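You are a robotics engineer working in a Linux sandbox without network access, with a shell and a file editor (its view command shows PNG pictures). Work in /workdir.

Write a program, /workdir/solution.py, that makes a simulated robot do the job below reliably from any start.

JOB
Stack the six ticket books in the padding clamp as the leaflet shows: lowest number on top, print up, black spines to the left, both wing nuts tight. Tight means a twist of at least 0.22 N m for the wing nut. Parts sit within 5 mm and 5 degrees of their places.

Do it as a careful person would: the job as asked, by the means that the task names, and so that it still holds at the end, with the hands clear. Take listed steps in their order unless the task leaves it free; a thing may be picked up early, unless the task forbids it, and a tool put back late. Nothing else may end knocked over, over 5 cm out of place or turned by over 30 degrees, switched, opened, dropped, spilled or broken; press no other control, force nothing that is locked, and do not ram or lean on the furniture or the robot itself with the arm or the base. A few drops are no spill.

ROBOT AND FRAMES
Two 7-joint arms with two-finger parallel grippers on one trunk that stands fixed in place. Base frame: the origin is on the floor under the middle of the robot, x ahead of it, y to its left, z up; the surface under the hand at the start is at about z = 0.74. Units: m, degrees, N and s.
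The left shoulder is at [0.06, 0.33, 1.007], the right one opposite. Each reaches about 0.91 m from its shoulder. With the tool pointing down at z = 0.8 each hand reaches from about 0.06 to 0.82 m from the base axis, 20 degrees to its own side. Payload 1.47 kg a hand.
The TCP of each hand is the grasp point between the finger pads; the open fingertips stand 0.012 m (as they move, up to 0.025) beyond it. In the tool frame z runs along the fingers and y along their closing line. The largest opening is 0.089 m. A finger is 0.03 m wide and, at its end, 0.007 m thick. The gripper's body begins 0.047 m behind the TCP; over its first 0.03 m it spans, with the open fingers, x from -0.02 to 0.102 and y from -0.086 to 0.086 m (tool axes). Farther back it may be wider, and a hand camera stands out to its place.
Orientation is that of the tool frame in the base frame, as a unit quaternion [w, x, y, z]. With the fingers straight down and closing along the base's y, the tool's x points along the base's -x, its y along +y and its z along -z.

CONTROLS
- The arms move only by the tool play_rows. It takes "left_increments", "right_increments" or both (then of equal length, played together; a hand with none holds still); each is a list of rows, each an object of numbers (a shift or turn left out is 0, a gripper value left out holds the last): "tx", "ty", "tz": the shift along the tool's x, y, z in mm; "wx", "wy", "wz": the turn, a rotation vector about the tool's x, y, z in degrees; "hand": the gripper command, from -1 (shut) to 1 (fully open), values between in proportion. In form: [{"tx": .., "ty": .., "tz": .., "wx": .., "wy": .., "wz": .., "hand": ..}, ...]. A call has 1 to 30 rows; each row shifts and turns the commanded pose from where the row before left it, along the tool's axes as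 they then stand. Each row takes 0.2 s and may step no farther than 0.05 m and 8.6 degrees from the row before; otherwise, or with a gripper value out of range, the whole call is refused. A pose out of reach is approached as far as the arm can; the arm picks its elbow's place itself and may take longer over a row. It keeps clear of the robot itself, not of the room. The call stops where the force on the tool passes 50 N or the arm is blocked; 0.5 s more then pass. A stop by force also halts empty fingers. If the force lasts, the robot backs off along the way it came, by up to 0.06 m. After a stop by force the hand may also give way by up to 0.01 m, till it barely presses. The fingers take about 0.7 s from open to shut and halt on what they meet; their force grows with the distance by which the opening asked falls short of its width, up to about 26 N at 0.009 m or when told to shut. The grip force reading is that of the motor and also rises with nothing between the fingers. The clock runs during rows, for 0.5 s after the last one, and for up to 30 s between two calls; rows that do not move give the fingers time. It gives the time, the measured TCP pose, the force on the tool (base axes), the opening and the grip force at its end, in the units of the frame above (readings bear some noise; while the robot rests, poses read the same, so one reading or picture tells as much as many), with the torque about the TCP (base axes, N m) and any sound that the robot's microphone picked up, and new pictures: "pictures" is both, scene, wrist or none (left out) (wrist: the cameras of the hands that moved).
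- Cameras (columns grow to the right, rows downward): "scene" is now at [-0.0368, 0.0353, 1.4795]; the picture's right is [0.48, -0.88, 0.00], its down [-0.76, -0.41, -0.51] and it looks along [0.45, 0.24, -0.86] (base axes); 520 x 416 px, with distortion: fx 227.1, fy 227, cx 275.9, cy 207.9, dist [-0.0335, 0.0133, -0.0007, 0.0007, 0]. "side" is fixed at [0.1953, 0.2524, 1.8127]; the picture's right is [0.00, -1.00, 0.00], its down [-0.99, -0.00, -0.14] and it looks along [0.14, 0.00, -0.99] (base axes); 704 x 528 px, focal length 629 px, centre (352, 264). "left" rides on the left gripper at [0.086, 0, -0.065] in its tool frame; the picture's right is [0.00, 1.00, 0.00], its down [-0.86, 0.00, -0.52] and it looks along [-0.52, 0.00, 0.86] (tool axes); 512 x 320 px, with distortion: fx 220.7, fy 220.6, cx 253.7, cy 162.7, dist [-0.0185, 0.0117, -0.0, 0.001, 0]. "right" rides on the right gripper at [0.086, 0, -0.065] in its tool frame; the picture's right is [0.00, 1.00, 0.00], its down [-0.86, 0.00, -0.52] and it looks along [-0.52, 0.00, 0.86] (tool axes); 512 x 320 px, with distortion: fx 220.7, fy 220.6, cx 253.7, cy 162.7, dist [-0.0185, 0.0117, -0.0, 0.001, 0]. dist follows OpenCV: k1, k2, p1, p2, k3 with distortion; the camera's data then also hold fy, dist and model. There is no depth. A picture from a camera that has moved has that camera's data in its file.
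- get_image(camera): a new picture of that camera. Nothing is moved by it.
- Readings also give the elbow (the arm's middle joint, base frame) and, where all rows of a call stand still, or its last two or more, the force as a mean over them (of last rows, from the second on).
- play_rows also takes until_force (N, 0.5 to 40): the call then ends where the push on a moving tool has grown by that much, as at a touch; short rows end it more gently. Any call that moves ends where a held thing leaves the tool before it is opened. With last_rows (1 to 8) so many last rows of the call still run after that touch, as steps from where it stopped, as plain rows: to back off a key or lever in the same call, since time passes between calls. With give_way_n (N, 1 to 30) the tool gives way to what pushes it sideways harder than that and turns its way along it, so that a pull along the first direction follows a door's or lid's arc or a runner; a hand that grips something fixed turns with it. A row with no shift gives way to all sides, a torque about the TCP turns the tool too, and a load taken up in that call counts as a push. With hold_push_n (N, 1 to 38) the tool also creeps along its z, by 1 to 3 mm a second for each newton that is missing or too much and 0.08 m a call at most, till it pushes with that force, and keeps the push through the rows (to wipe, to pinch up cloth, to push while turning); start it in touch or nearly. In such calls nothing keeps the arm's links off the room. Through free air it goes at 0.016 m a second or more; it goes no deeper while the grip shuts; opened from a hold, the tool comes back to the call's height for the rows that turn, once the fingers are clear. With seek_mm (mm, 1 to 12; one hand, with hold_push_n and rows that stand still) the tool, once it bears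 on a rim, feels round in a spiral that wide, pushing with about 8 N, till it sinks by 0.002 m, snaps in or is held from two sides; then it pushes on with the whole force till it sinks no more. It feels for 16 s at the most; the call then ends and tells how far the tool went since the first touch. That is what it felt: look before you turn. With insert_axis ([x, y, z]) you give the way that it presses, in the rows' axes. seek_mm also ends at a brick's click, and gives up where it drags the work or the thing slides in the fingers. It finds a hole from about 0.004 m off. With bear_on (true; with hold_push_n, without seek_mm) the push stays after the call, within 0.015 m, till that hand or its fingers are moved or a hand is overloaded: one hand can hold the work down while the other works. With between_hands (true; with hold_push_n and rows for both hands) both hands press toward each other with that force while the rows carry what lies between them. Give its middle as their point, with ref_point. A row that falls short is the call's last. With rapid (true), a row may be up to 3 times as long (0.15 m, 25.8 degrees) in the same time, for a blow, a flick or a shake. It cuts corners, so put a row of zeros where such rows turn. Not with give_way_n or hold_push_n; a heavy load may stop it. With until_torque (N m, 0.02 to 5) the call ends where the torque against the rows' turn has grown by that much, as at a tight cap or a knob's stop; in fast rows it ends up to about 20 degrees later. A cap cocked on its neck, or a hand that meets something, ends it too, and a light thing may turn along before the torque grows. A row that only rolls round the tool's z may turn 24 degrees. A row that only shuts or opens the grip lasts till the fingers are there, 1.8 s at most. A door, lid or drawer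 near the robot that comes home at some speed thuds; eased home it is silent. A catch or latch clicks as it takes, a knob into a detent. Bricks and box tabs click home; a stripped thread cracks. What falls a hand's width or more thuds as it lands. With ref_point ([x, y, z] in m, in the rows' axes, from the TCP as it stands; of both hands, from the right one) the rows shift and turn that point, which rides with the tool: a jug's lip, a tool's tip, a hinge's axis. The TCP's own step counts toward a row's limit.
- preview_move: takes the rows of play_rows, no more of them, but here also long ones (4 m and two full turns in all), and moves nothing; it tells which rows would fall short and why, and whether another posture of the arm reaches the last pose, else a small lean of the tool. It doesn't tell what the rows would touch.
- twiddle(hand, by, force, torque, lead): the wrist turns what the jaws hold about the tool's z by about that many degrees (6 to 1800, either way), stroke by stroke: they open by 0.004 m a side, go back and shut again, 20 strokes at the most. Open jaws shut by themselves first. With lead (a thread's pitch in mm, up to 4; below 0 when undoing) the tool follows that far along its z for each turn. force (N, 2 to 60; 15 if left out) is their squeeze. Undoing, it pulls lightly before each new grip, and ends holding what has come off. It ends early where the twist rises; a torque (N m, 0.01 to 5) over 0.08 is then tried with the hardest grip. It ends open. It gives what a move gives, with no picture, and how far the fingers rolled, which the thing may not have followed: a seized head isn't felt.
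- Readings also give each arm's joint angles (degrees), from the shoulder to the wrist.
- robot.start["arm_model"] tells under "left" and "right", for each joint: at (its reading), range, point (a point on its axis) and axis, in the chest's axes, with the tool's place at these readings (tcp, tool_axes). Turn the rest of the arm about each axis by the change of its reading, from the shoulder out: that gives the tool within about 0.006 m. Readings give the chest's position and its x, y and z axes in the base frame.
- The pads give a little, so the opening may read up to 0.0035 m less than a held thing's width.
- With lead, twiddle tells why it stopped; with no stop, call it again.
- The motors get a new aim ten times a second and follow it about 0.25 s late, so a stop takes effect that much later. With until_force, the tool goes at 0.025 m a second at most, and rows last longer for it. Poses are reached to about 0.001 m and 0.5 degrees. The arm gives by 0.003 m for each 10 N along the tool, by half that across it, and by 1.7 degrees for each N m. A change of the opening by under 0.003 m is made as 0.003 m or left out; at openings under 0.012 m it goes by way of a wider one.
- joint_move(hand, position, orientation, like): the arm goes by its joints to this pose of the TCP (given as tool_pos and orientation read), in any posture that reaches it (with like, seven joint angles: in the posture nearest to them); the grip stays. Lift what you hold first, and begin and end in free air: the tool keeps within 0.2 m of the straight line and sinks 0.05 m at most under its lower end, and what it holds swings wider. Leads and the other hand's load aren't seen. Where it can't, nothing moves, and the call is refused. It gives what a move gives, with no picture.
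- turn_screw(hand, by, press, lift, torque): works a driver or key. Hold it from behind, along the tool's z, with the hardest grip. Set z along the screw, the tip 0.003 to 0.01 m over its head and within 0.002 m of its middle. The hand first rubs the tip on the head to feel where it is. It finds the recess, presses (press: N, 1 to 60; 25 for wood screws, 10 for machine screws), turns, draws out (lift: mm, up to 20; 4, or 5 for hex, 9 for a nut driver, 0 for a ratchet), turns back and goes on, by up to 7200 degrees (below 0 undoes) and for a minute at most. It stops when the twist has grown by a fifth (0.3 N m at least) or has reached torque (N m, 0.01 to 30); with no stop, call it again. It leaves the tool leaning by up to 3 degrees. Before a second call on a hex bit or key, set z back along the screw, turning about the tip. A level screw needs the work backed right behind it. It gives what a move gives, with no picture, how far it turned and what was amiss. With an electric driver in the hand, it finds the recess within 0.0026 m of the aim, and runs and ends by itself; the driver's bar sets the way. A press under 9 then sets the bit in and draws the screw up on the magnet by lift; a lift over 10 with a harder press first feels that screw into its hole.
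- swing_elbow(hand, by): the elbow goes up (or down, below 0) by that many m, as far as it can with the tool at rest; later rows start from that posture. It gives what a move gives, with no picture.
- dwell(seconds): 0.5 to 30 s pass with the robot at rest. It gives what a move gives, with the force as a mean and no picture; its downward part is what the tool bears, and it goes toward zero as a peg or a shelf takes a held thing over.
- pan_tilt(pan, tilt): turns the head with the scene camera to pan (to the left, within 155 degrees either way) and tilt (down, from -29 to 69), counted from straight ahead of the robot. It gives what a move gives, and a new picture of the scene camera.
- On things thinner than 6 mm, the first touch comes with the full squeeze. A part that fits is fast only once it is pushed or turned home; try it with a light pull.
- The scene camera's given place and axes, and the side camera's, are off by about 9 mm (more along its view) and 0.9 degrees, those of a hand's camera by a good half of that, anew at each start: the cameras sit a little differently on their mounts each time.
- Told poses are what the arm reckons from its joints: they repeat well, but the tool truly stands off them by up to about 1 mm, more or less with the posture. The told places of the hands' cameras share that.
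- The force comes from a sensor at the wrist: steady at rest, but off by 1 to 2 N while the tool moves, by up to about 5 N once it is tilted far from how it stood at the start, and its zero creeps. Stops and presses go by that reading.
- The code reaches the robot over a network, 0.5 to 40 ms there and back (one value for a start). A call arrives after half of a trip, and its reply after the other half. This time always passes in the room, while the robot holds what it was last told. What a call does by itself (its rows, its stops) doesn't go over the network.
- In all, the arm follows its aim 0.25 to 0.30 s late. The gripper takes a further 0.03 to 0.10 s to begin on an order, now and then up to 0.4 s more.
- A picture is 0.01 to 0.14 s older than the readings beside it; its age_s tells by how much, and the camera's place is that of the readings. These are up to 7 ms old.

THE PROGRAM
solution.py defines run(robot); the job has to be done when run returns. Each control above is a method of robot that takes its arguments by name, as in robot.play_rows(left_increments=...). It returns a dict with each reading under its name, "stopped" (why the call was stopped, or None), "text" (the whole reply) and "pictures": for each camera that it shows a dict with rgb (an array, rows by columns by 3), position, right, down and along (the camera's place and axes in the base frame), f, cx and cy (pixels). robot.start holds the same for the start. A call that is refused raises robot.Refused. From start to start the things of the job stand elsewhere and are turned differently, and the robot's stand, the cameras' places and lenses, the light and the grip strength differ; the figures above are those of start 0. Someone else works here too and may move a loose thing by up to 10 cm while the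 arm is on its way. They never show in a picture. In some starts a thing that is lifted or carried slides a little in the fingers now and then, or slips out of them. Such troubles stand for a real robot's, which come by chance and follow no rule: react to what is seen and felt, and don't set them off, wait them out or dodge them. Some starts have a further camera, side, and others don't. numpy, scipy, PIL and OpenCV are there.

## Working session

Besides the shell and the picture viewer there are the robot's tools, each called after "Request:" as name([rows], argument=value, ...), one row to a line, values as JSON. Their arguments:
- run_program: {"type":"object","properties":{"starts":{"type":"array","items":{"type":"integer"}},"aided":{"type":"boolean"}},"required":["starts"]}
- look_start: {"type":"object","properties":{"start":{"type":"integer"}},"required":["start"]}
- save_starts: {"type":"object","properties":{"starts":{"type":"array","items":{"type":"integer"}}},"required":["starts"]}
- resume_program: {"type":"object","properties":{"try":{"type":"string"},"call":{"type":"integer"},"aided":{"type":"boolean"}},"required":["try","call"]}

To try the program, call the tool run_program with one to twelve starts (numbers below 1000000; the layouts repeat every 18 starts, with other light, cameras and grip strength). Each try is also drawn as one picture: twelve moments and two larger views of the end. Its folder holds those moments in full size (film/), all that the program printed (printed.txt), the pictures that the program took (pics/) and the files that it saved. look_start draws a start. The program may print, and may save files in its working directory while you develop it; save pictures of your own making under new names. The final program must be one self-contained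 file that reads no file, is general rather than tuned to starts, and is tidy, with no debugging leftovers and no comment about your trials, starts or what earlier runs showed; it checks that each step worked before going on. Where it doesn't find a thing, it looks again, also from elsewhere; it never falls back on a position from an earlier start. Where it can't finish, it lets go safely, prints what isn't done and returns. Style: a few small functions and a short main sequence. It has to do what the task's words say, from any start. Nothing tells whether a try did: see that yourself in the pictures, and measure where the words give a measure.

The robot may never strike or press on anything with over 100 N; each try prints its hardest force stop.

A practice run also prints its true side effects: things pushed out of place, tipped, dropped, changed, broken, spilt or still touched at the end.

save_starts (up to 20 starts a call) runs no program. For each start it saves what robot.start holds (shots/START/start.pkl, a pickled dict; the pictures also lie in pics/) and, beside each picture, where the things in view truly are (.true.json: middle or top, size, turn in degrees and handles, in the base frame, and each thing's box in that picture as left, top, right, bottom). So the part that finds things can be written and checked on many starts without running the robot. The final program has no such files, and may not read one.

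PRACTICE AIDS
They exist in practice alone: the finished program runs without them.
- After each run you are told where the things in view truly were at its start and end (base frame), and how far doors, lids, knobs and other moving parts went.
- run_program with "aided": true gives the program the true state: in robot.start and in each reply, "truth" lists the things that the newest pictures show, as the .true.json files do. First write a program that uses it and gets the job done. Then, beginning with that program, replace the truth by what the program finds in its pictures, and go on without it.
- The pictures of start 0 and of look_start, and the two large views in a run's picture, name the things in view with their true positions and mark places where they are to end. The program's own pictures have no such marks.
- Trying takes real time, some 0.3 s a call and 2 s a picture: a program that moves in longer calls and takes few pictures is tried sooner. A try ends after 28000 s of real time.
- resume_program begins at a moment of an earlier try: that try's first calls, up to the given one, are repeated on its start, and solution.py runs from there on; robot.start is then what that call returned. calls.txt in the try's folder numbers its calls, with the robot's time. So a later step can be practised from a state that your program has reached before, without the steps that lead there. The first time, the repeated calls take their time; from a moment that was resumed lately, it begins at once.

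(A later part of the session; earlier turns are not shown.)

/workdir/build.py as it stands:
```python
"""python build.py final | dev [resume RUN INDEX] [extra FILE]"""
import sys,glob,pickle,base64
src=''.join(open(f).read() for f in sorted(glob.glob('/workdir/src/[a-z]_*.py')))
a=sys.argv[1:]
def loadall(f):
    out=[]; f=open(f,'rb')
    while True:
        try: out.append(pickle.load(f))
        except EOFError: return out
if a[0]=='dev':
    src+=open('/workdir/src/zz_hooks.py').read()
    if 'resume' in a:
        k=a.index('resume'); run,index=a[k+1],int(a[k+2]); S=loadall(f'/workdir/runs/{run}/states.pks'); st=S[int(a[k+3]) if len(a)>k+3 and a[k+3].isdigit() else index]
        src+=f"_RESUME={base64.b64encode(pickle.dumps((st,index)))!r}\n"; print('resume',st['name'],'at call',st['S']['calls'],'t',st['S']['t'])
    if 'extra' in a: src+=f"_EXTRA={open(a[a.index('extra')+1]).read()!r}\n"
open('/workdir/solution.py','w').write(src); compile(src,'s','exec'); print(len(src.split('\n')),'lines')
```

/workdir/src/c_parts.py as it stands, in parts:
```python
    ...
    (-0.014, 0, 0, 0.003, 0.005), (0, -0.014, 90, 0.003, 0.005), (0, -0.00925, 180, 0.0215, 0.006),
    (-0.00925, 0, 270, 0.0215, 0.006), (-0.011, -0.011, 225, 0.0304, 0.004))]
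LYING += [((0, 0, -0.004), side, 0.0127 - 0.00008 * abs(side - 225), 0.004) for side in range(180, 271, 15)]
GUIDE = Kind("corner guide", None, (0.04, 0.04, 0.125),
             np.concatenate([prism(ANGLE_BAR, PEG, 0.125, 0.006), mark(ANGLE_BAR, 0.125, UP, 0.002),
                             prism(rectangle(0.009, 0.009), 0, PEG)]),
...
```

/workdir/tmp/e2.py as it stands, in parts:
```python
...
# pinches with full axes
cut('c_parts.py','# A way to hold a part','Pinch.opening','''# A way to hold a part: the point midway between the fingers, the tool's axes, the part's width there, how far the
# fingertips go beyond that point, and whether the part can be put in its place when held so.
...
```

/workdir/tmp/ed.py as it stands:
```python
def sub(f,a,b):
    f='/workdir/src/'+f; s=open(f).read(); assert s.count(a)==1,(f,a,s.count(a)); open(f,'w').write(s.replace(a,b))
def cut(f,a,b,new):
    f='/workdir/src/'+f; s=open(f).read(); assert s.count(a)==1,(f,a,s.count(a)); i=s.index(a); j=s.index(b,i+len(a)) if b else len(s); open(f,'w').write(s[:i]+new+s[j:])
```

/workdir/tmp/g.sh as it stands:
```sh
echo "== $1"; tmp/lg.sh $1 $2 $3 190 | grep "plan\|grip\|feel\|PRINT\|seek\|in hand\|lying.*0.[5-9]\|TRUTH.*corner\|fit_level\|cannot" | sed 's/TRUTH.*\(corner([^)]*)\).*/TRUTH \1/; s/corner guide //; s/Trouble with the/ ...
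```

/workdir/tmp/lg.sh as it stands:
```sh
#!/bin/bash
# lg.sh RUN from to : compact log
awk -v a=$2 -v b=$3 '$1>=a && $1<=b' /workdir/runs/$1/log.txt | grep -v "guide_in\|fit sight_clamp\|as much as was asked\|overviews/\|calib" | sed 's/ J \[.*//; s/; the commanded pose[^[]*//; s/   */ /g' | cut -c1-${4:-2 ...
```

Request:
run_program(starts=[18,19,20,26,27,30,28,29], aided=true)

```text
start 18: the program ran to its end; ended at 326 s after 180 calls; force stops 0; side effects: none; picture: runs/031_start18/film.png
truly, at the start (base frame, m): corner guide middle [0.522, 0.048, 0.819], turned -90.0 degrees; corner guide middle [0.523, -0.022, 0.819], turned -90.0 degrees; orange ticket book middle [0.279, 0.569, 0.76], turned -89.0 degrees; blue ticket book middle [0.372, 0.0, 0.76], turned -90.0 degrees; green ticket book middle [0.451, 0.48, 0.76], turned -90.0 degrees; pink ticket book middle [0.372, 0.48, 0.76], turned -90.0 degrees; yellow ticket book middle [0.292, -0.021, 0.76], turned 98.0 degrees; white ticket book middle [0.53, 0.48, 0.76], turned -90.0 degrees; pressing board middle [0.451, 0.0, 0.758], turned -90.0 degrees; pressing board middle [0.47, 0.24, 0.758], turned -90.0 degrees; top bar middle [0.531, 0.24, 0.758], turned -90.0 degrees; steel collar middle [0.512, 0.603, 0.756], turned 109.0 degrees; steel collar middle [0.25, 0.092, 0.751], turned -55.0 degrees; wing nut middle [0.414, 0.615, 0.763], turned -146.0 degrees; wing nut middle [0.473, -0.13, 0.763], turned -13.0 degrees; padding clamp base middle [0.367, 0.24, 0.839], turned -90.0 degrees
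truly, at the end (base frame, m): corner guide middle [0.388, 0.305, 0.823], turned 1.0 degrees; corner guide middle [0.387, 0.175, 0.823], turned -90.0 degrees; orange ticket book middle [0.279, 0.569, 0.76], turned -89.0 degrees; blue ticket book middle [0.372, 0.0, 0.76], turned -90.0 degrees; green ticket book middle [0.451, 0.48, 0.76], turned -90.0 degrees; pink ticket book middle [0.372, 0.48, 0.76], turned -90.0 degrees; yellow ticket book middle [0.292, -0.021, 0.76], turned 98.0 degrees; white ticket book middle [0.53, 0.48, 0.76], turned -90.0 degrees; pressing board middle [0.451, 0.0, 0.758], turned -90.0 degrees; pressing board middle [0.47, 0.24, 0.758], turned -90.0 degrees; top bar middle [0.531, 0.24, 0.758], turned -90.0 degrees; steel collar middle [0.512, 0.603, 0.756], turned 109.0 degrees; steel collar middle [0.25, 0.092, 0.751], turned -55.0 degrees; wing nut middle [0.414, 0.615, 0.763], turned -146.0 degrees; wing nut middle [0.473, -0.13, 0.763], turned -13.0 degrees; padding clamp base middle [0.367, 0.24, 0.839], turned -90.0 degrees
sim 326s calls 180 views 38 real 286s cpu 22s

start 19: the program ran to its end; ended at 311 s after 172 calls; force stops 0; side effects: none; picture: runs/031_start19/film.png
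truly, at the start (base frame, m): corner guide middle [0.573, -0.052, 0.819], turned -90.0 degrees; corner guide middle [0.573, -0.122, 0.819], turned -90.0 degrees; orange ticket book middle [0.344, 0.38, 0.76], turned -90.0 degrees; blue ticket book middle [0.423, -0.087, 0.76], turned -86.0 degrees; green ticket book middle [0.501, 0.38, 0.76], turned -90.0 degrees; pink ticket book middle [0.422, 0.38, 0.76], turned -90.0 degrees; yellow ticket book middle [0.344, -0.1, 0.76], turned -90.0 degrees; white ticket book middle [0.58, 0.38, 0.76], turned -90.0 degrees; pressing board middle [0.501, -0.1, 0.758], turned -90.0 degrees; pressing board middle [0.52, 0.14, 0.758], turned -90.0 degrees; top bar middle [0.581, 0.14, 0.758], turned -90.0 degrees; steel collar middle [0.507, 0.479, 0.756], turned -148.0 degrees; steel collar middle [0.556, -0.182, 0.756], turned -179.0 degrees; wing nut middle [0.372, 0.5, 0.763], turned 35.0 degrees; wing nut middle [0.455, -0.225, 0.763], turned -164.0 degrees; padding clamp base middle [0.417, 0.14, 0.839], turned -90.0 degrees
truly, at the end (base frame, m): corner guide middle [0.437, 0.075, 0.823], turned -90.0 degrees; corner guide middle [0.438, 0.205, 0.823], turned 1.0 degrees; orange ticket book middle [0.344, 0.38, 0.76], turned -90.0 degrees; blue ticket book middle [0.422, -0.087, 0.76], turned -86.0 degrees; green ticket book middle [0.501, 0.38, 0.76], turned -90.0 degrees; pink ticket book middle [0.422, 0.38, 0.76], turned -90.0 degrees; yellow ticket book middle [0.344, -0.1, 0.76], turned -90.0 degrees; white ticket book middle [0.58, 0.38, 0.76], turned -90.0 degrees; pressing board middle [0.501, -0.1, 0.758], turned -90.0 degrees; pressing board middle [0.52, 0.14, 0.758], turned -90.0 degrees; top bar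 middle [0.581, 0.14, 0.758], turned -90.0 degrees; steel collar middle [0.507, 0.479, 0.756], turned -148.0 degrees; steel collar middle [0.556, -0.182, 0.756], turned -179.0 degrees; wing nut middle [0.372, 0.5, 0.763], turned 35.0 degrees; wing nut middle [0.455, -0.225, 0.763], turned -164.0 degrees
sim 310s calls 172 views 38 real 256s cpu 22s

start 20: the program ran to its end; ended at 334 s after 182 calls; force stops 0; side effects: none; picture: runs/031_start20/film.png
truly, at the start (base frame, m): corner guide middle [0.523, -0.053, 0.819], turned -90.0 degrees; corner guide middle [0.523, -0.123, 0.819], turned -90.0 degrees; orange ticket book middle [0.267, 0.474, 0.76], turned 82.0 degrees; blue ticket book middle [0.372, -0.1, 0.76], turned -90.0 degrees; green ticket book middle [0.451, 0.38, 0.76], turned -90.0 degrees; pink ticket book middle [0.372, 0.38, 0.76], turned -90.0 degrees; yellow ticket book middle [0.294, -0.1, 0.76], turned -90.0 degrees; white ticket book middle [0.544, 0.443, 0.76], turned 95.0 degrees; pressing board middle [0.451, -0.1, 0.758], turned -90.0 degrees; pressing board middle [0.47, 0.14, 0.758], turned -90.0 degrees; top bar middle [0.531, 0.14, 0.758], turned -90.0 degrees; steel collar middle [0.267, 0.235, 0.756], turned 24.0 degrees; steel collar middle [0.575, -0.18, 0.751], turned -57.0 degrees; wing nut middle [0.352, 0.498, 0.763], turned 0.0 degrees; wing nut middle [0.323, -0.241, 0.763], turned 44.0 degrees; padding clamp base middle [0.367, 0.14, 0.839], turned -90.0 degrees
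truly, at the end (base frame, m): corner guide middle [0.388, 0.205, 0.823], turned 0.0 degrees; corner guide middle [0.388, 0.076, 0.823], turned -90.0 degrees; orange ticket book middle [0.267, 0.474, 0.76], turned 82.0 degrees; blue ticket book middle [0.372, -0.1, 0.76], turned -90.0 degrees; green ticket book middle [0.451, 0.38, 0.76], turned -90.0 degrees; pink ticket book middle [0.372, 0.38, 0.76], turned -90.0 degrees; yellow ticket book middle [0.294, -0.1, 0.76], turned -90.0 degrees; white ticket book middle [0.544, 0.443, 0.76], turned 95.0 degrees; pressing board middle [0.45, -0.1, 0.758], turned -90.0 degrees; pressing board middle [0.47, 0.14, 0.758], turned -90.0 degrees; top bar middle [0.531, 0.14, 0.758], turned -90.0 degrees; steel collar middle [0.267, 0.235, 0.756], turned 24.0 degrees; steel collar middle [0.575, -0.18, 0.751], turned -57.0 degrees; wing nut middle [0.352, 0.498, 0.763], turned 0.0 degrees; wing nut middle [0.323, -0.241, 0.763], turned 44.0 degrees
sim 334s calls 182 views 41 real 267s cpu 25s

start 26: the program ran to its end; ended at 344 s after 189 calls; force stops 0; side effects: none; picture: runs/031_start26/film.png
truly, at the start (base frame, m): corner guide middle [0.522, 0.048, 0.819], turned -90.0 degrees; corner guide middle [0.523, -0.022, 0.819], turned -90.0 degrees; orange ticket book middle [0.294, 0.48, 0.76], turned -90.0 degrees; blue ticket book middle [0.372, 0.0, 0.76], turned -90.0 degrees; green ticket book middle [0.451, 0.48, 0.76], turned -90.0 degrees; pink ticket book middle [0.372, 0.48, 0.76], turned -90.0 degrees; yellow ticket book middle [0.294, 0.0, 0.76], turned -90.0 degrees; white ticket book middle [0.53, 0.48, 0.76], turned -90.0 degrees; pressing board middle [0.451, 0.0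, 0.758], turned -90.0 degrees; pressing board middle [0.47, 0.24, 0.758], turned -90.0 degrees; top bar middle [0.531, 0.24, 0.758], turned -90.0 degrees; steel collar middle [0.267, 0.601, 0.756], turned -173.0 degrees; steel collar middle [0.522, -0.134, 0.756], turned -93.0 degrees; wing nut middle [0.352, 0.598, 0.763], turned 0.0 degrees; wing nut middle [0.463, -0.129, 0.763], turned 167.0 degrees; padding clamp base middle [0.367, 0.24, 0.839], turned -90.0 degrees
truly, at the end (base frame, m): corner guide middle [0.387, 0.305, 0.823], turned 1.0 degrees; corner guide middle [0.388, 0.175, 0.823], turned -90.0 degrees; orange ticket book middle [0.294, 0.48, 0.76], turned -90.0 degrees; blue ticket book middle [0.372, 0.0, 0.76], turned -90.0 degrees; green ticket book middle [0.451, 0.48, 0.76], turned -90.0 degrees; pink ticket book middle [0.372, 0.48, 0.76], turned -90.0 degrees; yellow ticket book middle [0.294, 0.0, 0.76], turned -90.0 degrees; white ticket book middle [0.53, 0.48, 0.76], turned -90.0 degrees; pressing board middle [0.451, 0.0, 0.758], turned -90.0 degrees; pressing board middle [0.47, 0.24, 0.758], turned -90.0 degrees; top bar middle [0.531, 0.24, 0.758], turned -90.0 degrees; steel collar middle [0.267, 0.601, 0.756], turned -173.0 degrees; steel collar middle [0.522, -0.134, 0.756], turned -93.0 degrees; wing nut middle [0.352, 0.598, 0.763], turned 0.0 degrees; wing nut middle [0.463, -0.129, 0.763], turned 167.0 degrees; padding clamp base middle [0.367, 0.24, 0.839], turned -90.0 degrees
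sim 344s calls 189 views 41 real 302s cpu 25s

start 27: the program ran to its end; ended at 343 s after 175 calls; force stops 0; side effects: none; picture: runs/031_start27/film.png
truly, at the start (base frame, m): corner guide middle [0.573, -0.002, 0.819], turned -90.0 degrees; corner guide middle [0.573, -0.072, 0.819], turned -90.0 degrees; orange ticket book middle [0.344, 0.43, 0.76], turned -90.0 degrees; blue ticket book middle [0.422, -0.05, 0.76], turned -90.0 degrees; green ticket book middle [0.501, 0.43, 0.76], turned -90.0 degrees; pink ticket book middle [0.422, 0.43, 0.76], turned -90.0 degrees; yellow ticket book middle [0.344, -0.05, 0.76], turned -90.0 degrees; white ticket book middle [0.58, 0.43, 0.76], turned -90.0 degrees; pressing board middle [0.501, -0.05, 0.758], turned -90.0 degrees; pressing board middle [0.52, 0.19, 0.758], turned -90.0 degrees; top bar middle [0.581, 0.19, 0.758], turned -90.0 degrees; steel collar middle [0.347, 0.586, 0.752], turned -19.0 degrees; steel collar middle [0.58, -0.166, 0.756], turned 81.0 degrees; wing nut middle [0.433, 0.566, 0.763], turned 146.0 degrees; wing nut middle [0.406, -0.198, 0.763], turned 161.0 degrees; padding clamp base middle [0.417, 0.19, 0.839], turned -90.0 degrees
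truly, at the end (base frame, m): corner guide middle [0.437, 0.255, 0.823], turned 2.0 degrees; corner guide middle [0.437, 0.125, 0.823], turned -90.0 degrees; orange ticket book middle [0.344, 0.43, 0.76], turned -90.0 degrees; blue ticket book middle [0.421, -0.05, 0.76], turned -89.0 degrees; green ticket book middle [0.501, 0.43, 0.76], turned -90.0 degrees; pink ticket book middle [0.422, 0.43, 0.76], turned -90.0 degrees; yellow ticket book middle [0.344, -0.05, 0.76], turned -90.0 degrees; white ticket book middle [0.58, 0.43, 0.76], turned -90.0 degrees; pressing board middle [0.501, -0.05, 0.758], turned -90.0 degrees; pressing board middle [0.52, 0.19, 0.758], turned -90.0 degrees; top bar middle [0.581, 0.19, 0.758], turned -90.0 degrees; steel collar middle [0.347, 0.586, 0.752], turned -19.0 degrees; steel collar middle [0.58, -0.166, 0.756], turned 81.0 degrees; wing nut middle [0.433, 0.566, 0.763], turned 146.0 degrees; wing nut middle [0.406, -0.198, 0.763], turned 161.0 degrees
sim 342s calls 175 views 38 real 305s cpu 22s

start 30: the program ran to its end; ended at 961 s after 527 calls; force stops 1, the hardest at 50 N; side effects: none; picture: runs/031_start30/film.png
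truly, at the start (base frame, m): corner guide middle [0.522, 0.098, 0.819], turned -90.0 degrees; corner guide middle [0.522, 0.028, 0.819], turned -90.0 degrees; orange ticket book middle [0.294, 0.53, 0.76], turned -90.0 degrees; blue ticket book middle [0.372, 0.05, 0.76], turned -90.0 degrees; green ticket book middle [0.451, 0.53, 0.76], turned -90.0 degrees; pink ticket book middle [0.372, 0.53, 0.76], turned -90.0 degrees; yellow ticket book middle [0.294, 0.05, 0.76], turned -90.0 degrees; white ticket book middle [0.53, 0.53, 0.76], turned -90.0 degrees; pressing board middle [0.526, -0.062, 0.758], turned 153.0 degrees; pressing board middle [0.47, 0.29, 0.758], turned -90.0 degrees; top bar middle [0.531, 0.29, 0.758], turned -90.0 degrees; steel collar middle [0.554, 0.648, 0.756], turned 147.0 degrees; steel collar middle [0.27, 0.183, 0.756], turned -58.0 degrees; wing nut middle [0.352, 0.634, 0.763], turned 68.0 degrees; wing nut middle [0.315, -0.082, 0.763], turned -97.0 degrees; padding clamp base middle [0.367, 0.29, 0.839], turned -90.0 degrees
truly, at the end (base frame, m): corner guide middle [0.442, 0.108, 0.757], turned -117.0 degrees; corner guide middle [0.387, 0.225, 0.823], turned -90.0 degrees; orange ticket book middle [0.294, 0.53, 0.76], turned -90.0 degrees; blue ticket book middle [0.369, 0.044, 0.76], turned -90.0 degrees; green ticket book middle [0.451, 0.53, 0.76], turned -90.0 degrees; pink ticket book middle [0.372, 0.53, 0.76], turned -90.0 degrees; yellow ticket book middle [0.294, 0.05, 0.76], turned -90.0 degrees; white ticket book middle [0.53, 0.53, 0.76], turned -90.0 degrees; pressing board middle [0.526, -0.062, 0.758], turned 153.0 degrees; pressing board middle [0.47, 0.29, 0.758], turned -90.0 degrees; top bar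 middle [0.531, 0.29, 0.758], turned -90.0 degrees; steel collar middle [0.554, 0.648, 0.756], turned 147.0 degrees; steel collar middle [0.27, 0.183, 0.756], turned -58.0 degrees; wing nut middle [0.352, 0.634, 0.763], turned 68.0 degrees; wing nut middle [0.315, -0.082, 0.763], turned -97.0 degrees; padding clamp base middle [0.367, 0.29, 0.839], turned -90.0 degrees
[144] Trouble with the corner guide: the fingers missed it.
[191] Trouble with the corner guide: the hand can't get at it.
[245] Trouble with the corner guide: the fingers missed it.
[319] Trouble with the corner guide: the fingers missed it.
[346] Trouble with the corner guide: the fingers missed it.
[374] Trouble with the corner guide: the fingers missed it.
[428] Trouble with the corner guide: the fingers missed it.
[523] Trouble with the corner guide: the fingers missed it.
[525] FAILED the corner guide could not be put in its place
sim 961s calls 527 views 129 real 654s cpu 108s

start 28: the program ran to its end; ended at 301 s after 170 calls; force stops 0; side effects: none; picture: runs/031_start28/film.png
truly, at the start (base frame, m): corner guide middle [0.623, -0.002, 0.819], turned -90.0 degrees; corner guide middle [0.623, -0.072, 0.819], turned -90.0 degrees; orange ticket book middle [0.394, 0.43, 0.76], turned -90.0 degrees; blue ticket book middle [0.472, -0.05, 0.76], turned -90.0 degrees; green ticket book middle [0.551, 0.43, 0.76], turned -90.0 degrees; pink ticket book middle [0.472, 0.43, 0.76], turned -90.0 degrees; yellow ticket book middle [0.394, -0.05, 0.76], turned -90.0 degrees; white ticket book middle [0.63, 0.43, 0.76], turned -90.0 degrees; pressing board middle [0.585, -0.158, 0.758], turned 155.0 degrees; pressing board middle [0.57, 0.19, 0.758], turned -90.0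 degrees; top bar middle [0.631, 0.19, 0.758], turned -90.0 degrees; steel collar middle [0.598, 0.588, 0.751], turned -115.0 degrees; steel collar middle [0.675, -0.068, 0.751], turned 21.0 degrees; wing nut middle [0.473, 0.597, 0.749], turned 163.0 degrees; wing nut middle [0.465, -0.213, 0.753], turned 119.0 degrees; padding clamp base middle [0.467, 0.19, 0.839], turned -90.0 degrees
truly, at the end (base frame, m): corner guide middle [0.488, 0.255, 0.823], turned 0.0 degrees; corner guide middle [0.488, 0.125, 0.823], turned -90.0 degrees; orange ticket book middle [0.394, 0.43, 0.76], turned -90.0 degrees; blue ticket book middle [0.472, -0.05, 0.76], turned -90.0 degrees; green ticket book middle [0.551, 0.43, 0.76], turned -90.0 degrees; pink ticket book middle [0.472, 0.43, 0.76], turned -90.0 degrees; yellow ticket book middle [0.394, -0.05, 0.76], turned -90.0 degrees; white ticket book middle [0.63, 0.43, 0.76], turned -90.0 degrees; pressing board middle [0.585, -0.158, 0.758], turned 155.0 degrees; pressing board middle [0.57, 0.19, 0.758], turned -90.0 degrees; top bar middle [0.631, 0.19, 0.758], turned -90.0 degrees; steel collar middle [0.598, 0.588, 0.751], turned -115.0 degrees; steel collar middle [0.675, -0.068, 0.751], turned 21.0 degrees; wing nut middle [0.473, 0.597, 0.749], turned 163.0 degrees; wing nut middle [0.465, -0.213, 0.753], turned 119.0 degrees
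sim 301s calls 170 views 38 real 247s cpu 22s

start 29: the program ran to its end; ended at 300 s after 163 calls; force stops 0; side effects: none; picture: runs/031_start29/film.png
truly, at the start (base frame, m): corner guide middle [0.622, 0.048, 0.819], turned -90.0 degrees; corner guide middle [0.623, -0.022, 0.819], turned -90.0 degrees; orange ticket book middle [0.363, 0.457, 0.76], turned 102.0 degrees; blue ticket book middle [0.472, 0.0, 0.76], turned -90.0 degrees; green ticket book middle [0.551, 0.48, 0.76], turned -90.0 degrees; pink ticket book middle [0.472, 0.48, 0.76], turned -90.0 degrees; yellow ticket book middle [0.394, 0.0, 0.76], turned -90.0 degrees; white ticket book middle [0.637, 0.505, 0.76], turned 103.0 degrees; pressing board middle [0.551, 0.0, 0.758], turned -90.0 degrees; pressing board middle [0.57, 0.24, 0.758], turned -90.0 degrees; top bar middle [0.631, 0.24, 0.758], turned -90.0 degrees; steel collar middle [0.44, 0.642, 0.752], turned -3.0 degrees; steel collar middle [0.377, -0.13, 0.756], turned 166.0 degrees; wing nut middle [0.406, 0.571, 0.763], turned 23.0 degrees; wing nut middle [0.416, -0.168, 0.749], turned 164.0 degrees; padding clamp base middle [0.467, 0.24, 0.839], turned -90.0 degrees
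truly, at the end (base frame, m): corner guide middle [0.487, 0.305, 0.823], turned 0.0 degrees; corner guide middle [0.487, 0.176, 0.823], turned -90.0 degrees; orange ticket book middle [0.363, 0.457, 0.76], turned 102.0 degrees; blue ticket book middle [0.472, 0.0, 0.76], turned -90.0 degrees; green ticket book middle [0.551, 0.48, 0.76], turned -90.0 degrees; pink ticket book middle [0.472, 0.48, 0.76], turned -90.0 degrees; yellow ticket book middle [0.394, 0.0, 0.76], turned -90.0 degrees; white ticket book middle [0.637, 0.505, 0.76], turned 103.0 degrees; pressing board middle [0.551, 0.0, 0.758], turned -90.0 degrees; pressing board middle [0.57, 0.24, 0.758], turned -90.0 degrees; top bar middle [0.631, 0.24, 0.758], turned -90.0 degrees; steel collar middle [0.44, 0.642, 0.752], turned -3.0 degrees; steel collar middle [0.377, -0.13, 0.756], turned 166.0 degrees; wing nut middle [0.406, 0.571, 0.763], turned 23.0 degrees; wing nut middle [0.416, -0.168, 0.749], turned 164.0 degrees; padding clamp base middle [0.467, 0.24, 0.839], turned -90.0 degrees
sim 300s calls 163 views 38 real 264s cpu 22s
```

```bash
cd /workdir; bash tmp/g.sh 031_start30 80 380 | grep -v "lying.*0\.[0-4]"; grep STOP runs/031_start30/log.txt | grep -v "as much as" | cut -c1-220; grep -h standing runs/031_start*/log.txt | awk '{print $NF}' | sort | uniq -c | tr '\n' ' ' | tr -s ' '
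```

```text
== 031_start30
80 fit fit_level (530.3 20.5 819.1 y-0.3 t0.0) 0.66
82 feel left -0.8 [520.6 29.8 879. ] F [0.0, 0.2, -0.1]
83 grip 0.0216 F [-0.2, 0.1, 0.2]
85 TRUTH corner(388 224 1005 -90 0)
86 in hand [ 0.5 -0. 0. ] [-0.1 0.6 -0. ] 0.54
88 feel left 1.7 [387. 226.6 883.2] F [0.2, 0.4, -0.1]
91 TRUTH corner(387 225 823 -90 0)
126 lying (503.9 96.4 766.9 y-113.7 t89.5) roll 46 0.57
138 plan left cost 50.82 tool (440.0 124.8 776.8 y-24.1 t178.5) w0.0304 -> ASIDE
141 fit fit_level (446.8 122.2 767.2 y-0.0 t0.0) 0.66
143 feel left 0.5 [439.8 125.3 777.2] F [0.1, 0.3, 0.5]
144 grip 0.0 F [1.3, -0.2, 15.7]
144 PRINT  corner guide: the fingers missed it.
148 TRUTH corner(447 122 757 -114 90)
169 lying (631.2 214.4 762.1 y1.5 t96.0) roll 133 0.57
191 PRINT  corner guide: the hand can't get at it.
224 lying (508.2 586.5 749.5 y179.5 t90.8) roll -95 0.54
238 plan right cost 12.35 tool (477.2 108.3 776.9 y-24.2 t178.1) w0.0304 -> ASIDE
242 fit fit_level (447.1 121.8 768.6 y0.0 t0.0) 0.69
244 feel left 0.2 [476.7 108.5 777.4] F [-0.3, 0.0, -0.1]
245 grip 0.0048 F [-6.4, -7.0, 19.7]
245 PRINT  corner guide: the fingers missed it.
250 TRUTH corner(446 121 757 -115 90)
312 lying (503.1 95.1 767.2 y-114.5 t89.9) roll 47 0.65
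313 plan left cost 67.13 tool (439.3 123.9 776.9 y-24.6 t178.2) w0.0304 -> ASIDE
316 fit fit_level (446.4 121.3 767.2 y-0.0 t0.0) 0.66
318 feel left 0.1 [439.9 124.1 776.9] F [0.4, 0.8, 1.4]
319 grip 0.0108 F [-3.0, 0.0, 22.7]
319 PRINT  corner guide: the fingers missed it.
322 TRUTH corner(447 119 757 -115 90)
339 lying (504.3 92.5 768.0 y-114.8 t89.9) roll 46 0.65
340 plan left cost 13.75 tool (440.8 121.9 776.5 y-24.9 t179.1) w0.0304 -> ASIDE
343 fit fit_level (448.2 119.3 768.0 y-0.0 t0.0) 0.66
345 feel left -0.0 [441.3 122.3 776.4] F [0.4, -0.1, 0.8]
346 grip 0.0145 F [-3.0, 3.0, 22.5]
346 PRINT  corner guide: the fingers missed it.
367 lying (504.2 91.8 766.6 y-114.8 t89.8) roll 46 0.65
368 plan left cost 89.76 tool (440.7 121.2 776.7 y-25.1 t178.7) w0.0304 -> ASIDE
371 fit fit_level (447.7 118.6 767.0 y-0.0 t0.0) 0.67
373 feel left 0.0 [442. 121.9 776.9] F [0.2, 0.3, 0.9]
374 grip 0.0069 F [-4.3, 2.1, 23.2]
374 PRINT  corner guide: the fingers missed it.
378 TRUTH corner(447 118 757 -115 90)
 144  255.2      STOP left stopped in row 1 (left hand): the force on the tool passed its limit at 50 N (the readings are from after the   [0.4432, 0.1229, 0.7929] F [1.3, -0.2, 15.7] w 0.0
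 2 0.28 2 0.29 2 0.30 1 0.31 7 0.32 12 0.33 9 0.34 6 0.35 4 0.36 2 0.37 1 0.38 1 0.39 1 0.54 1 0.59 1 0.61 2 0.63 2 0.64 1 0.65 1 0.66 1 0.67 6 0.69 2 0.70 2 0.71 1 0.73 1 0.75 5 0.76 3 0.77 2 0.78 3 0.79 1 0.80 2 0.81 
```

```bash
cd /workdir && cat > tmp/e1.py <<'EOF'
from ed import *
sub('c_parts.py',"(-0.011, -0.011, 225, 0.0304, 0.004))]","(-0.0125, -0.0125, 225, 0.0304, 0.003))]")
sub('c_parts.py',"for side in range(180, 271, 15)]\n","for side in range(180, 271, 15)]\nLYING += [((0, 0, 0.018), 225, 0.0127, 0.003)]\n")
EOF
cd tmp && python e1.py && cd .. && python build.py dev
```

```text
1245 lines
```

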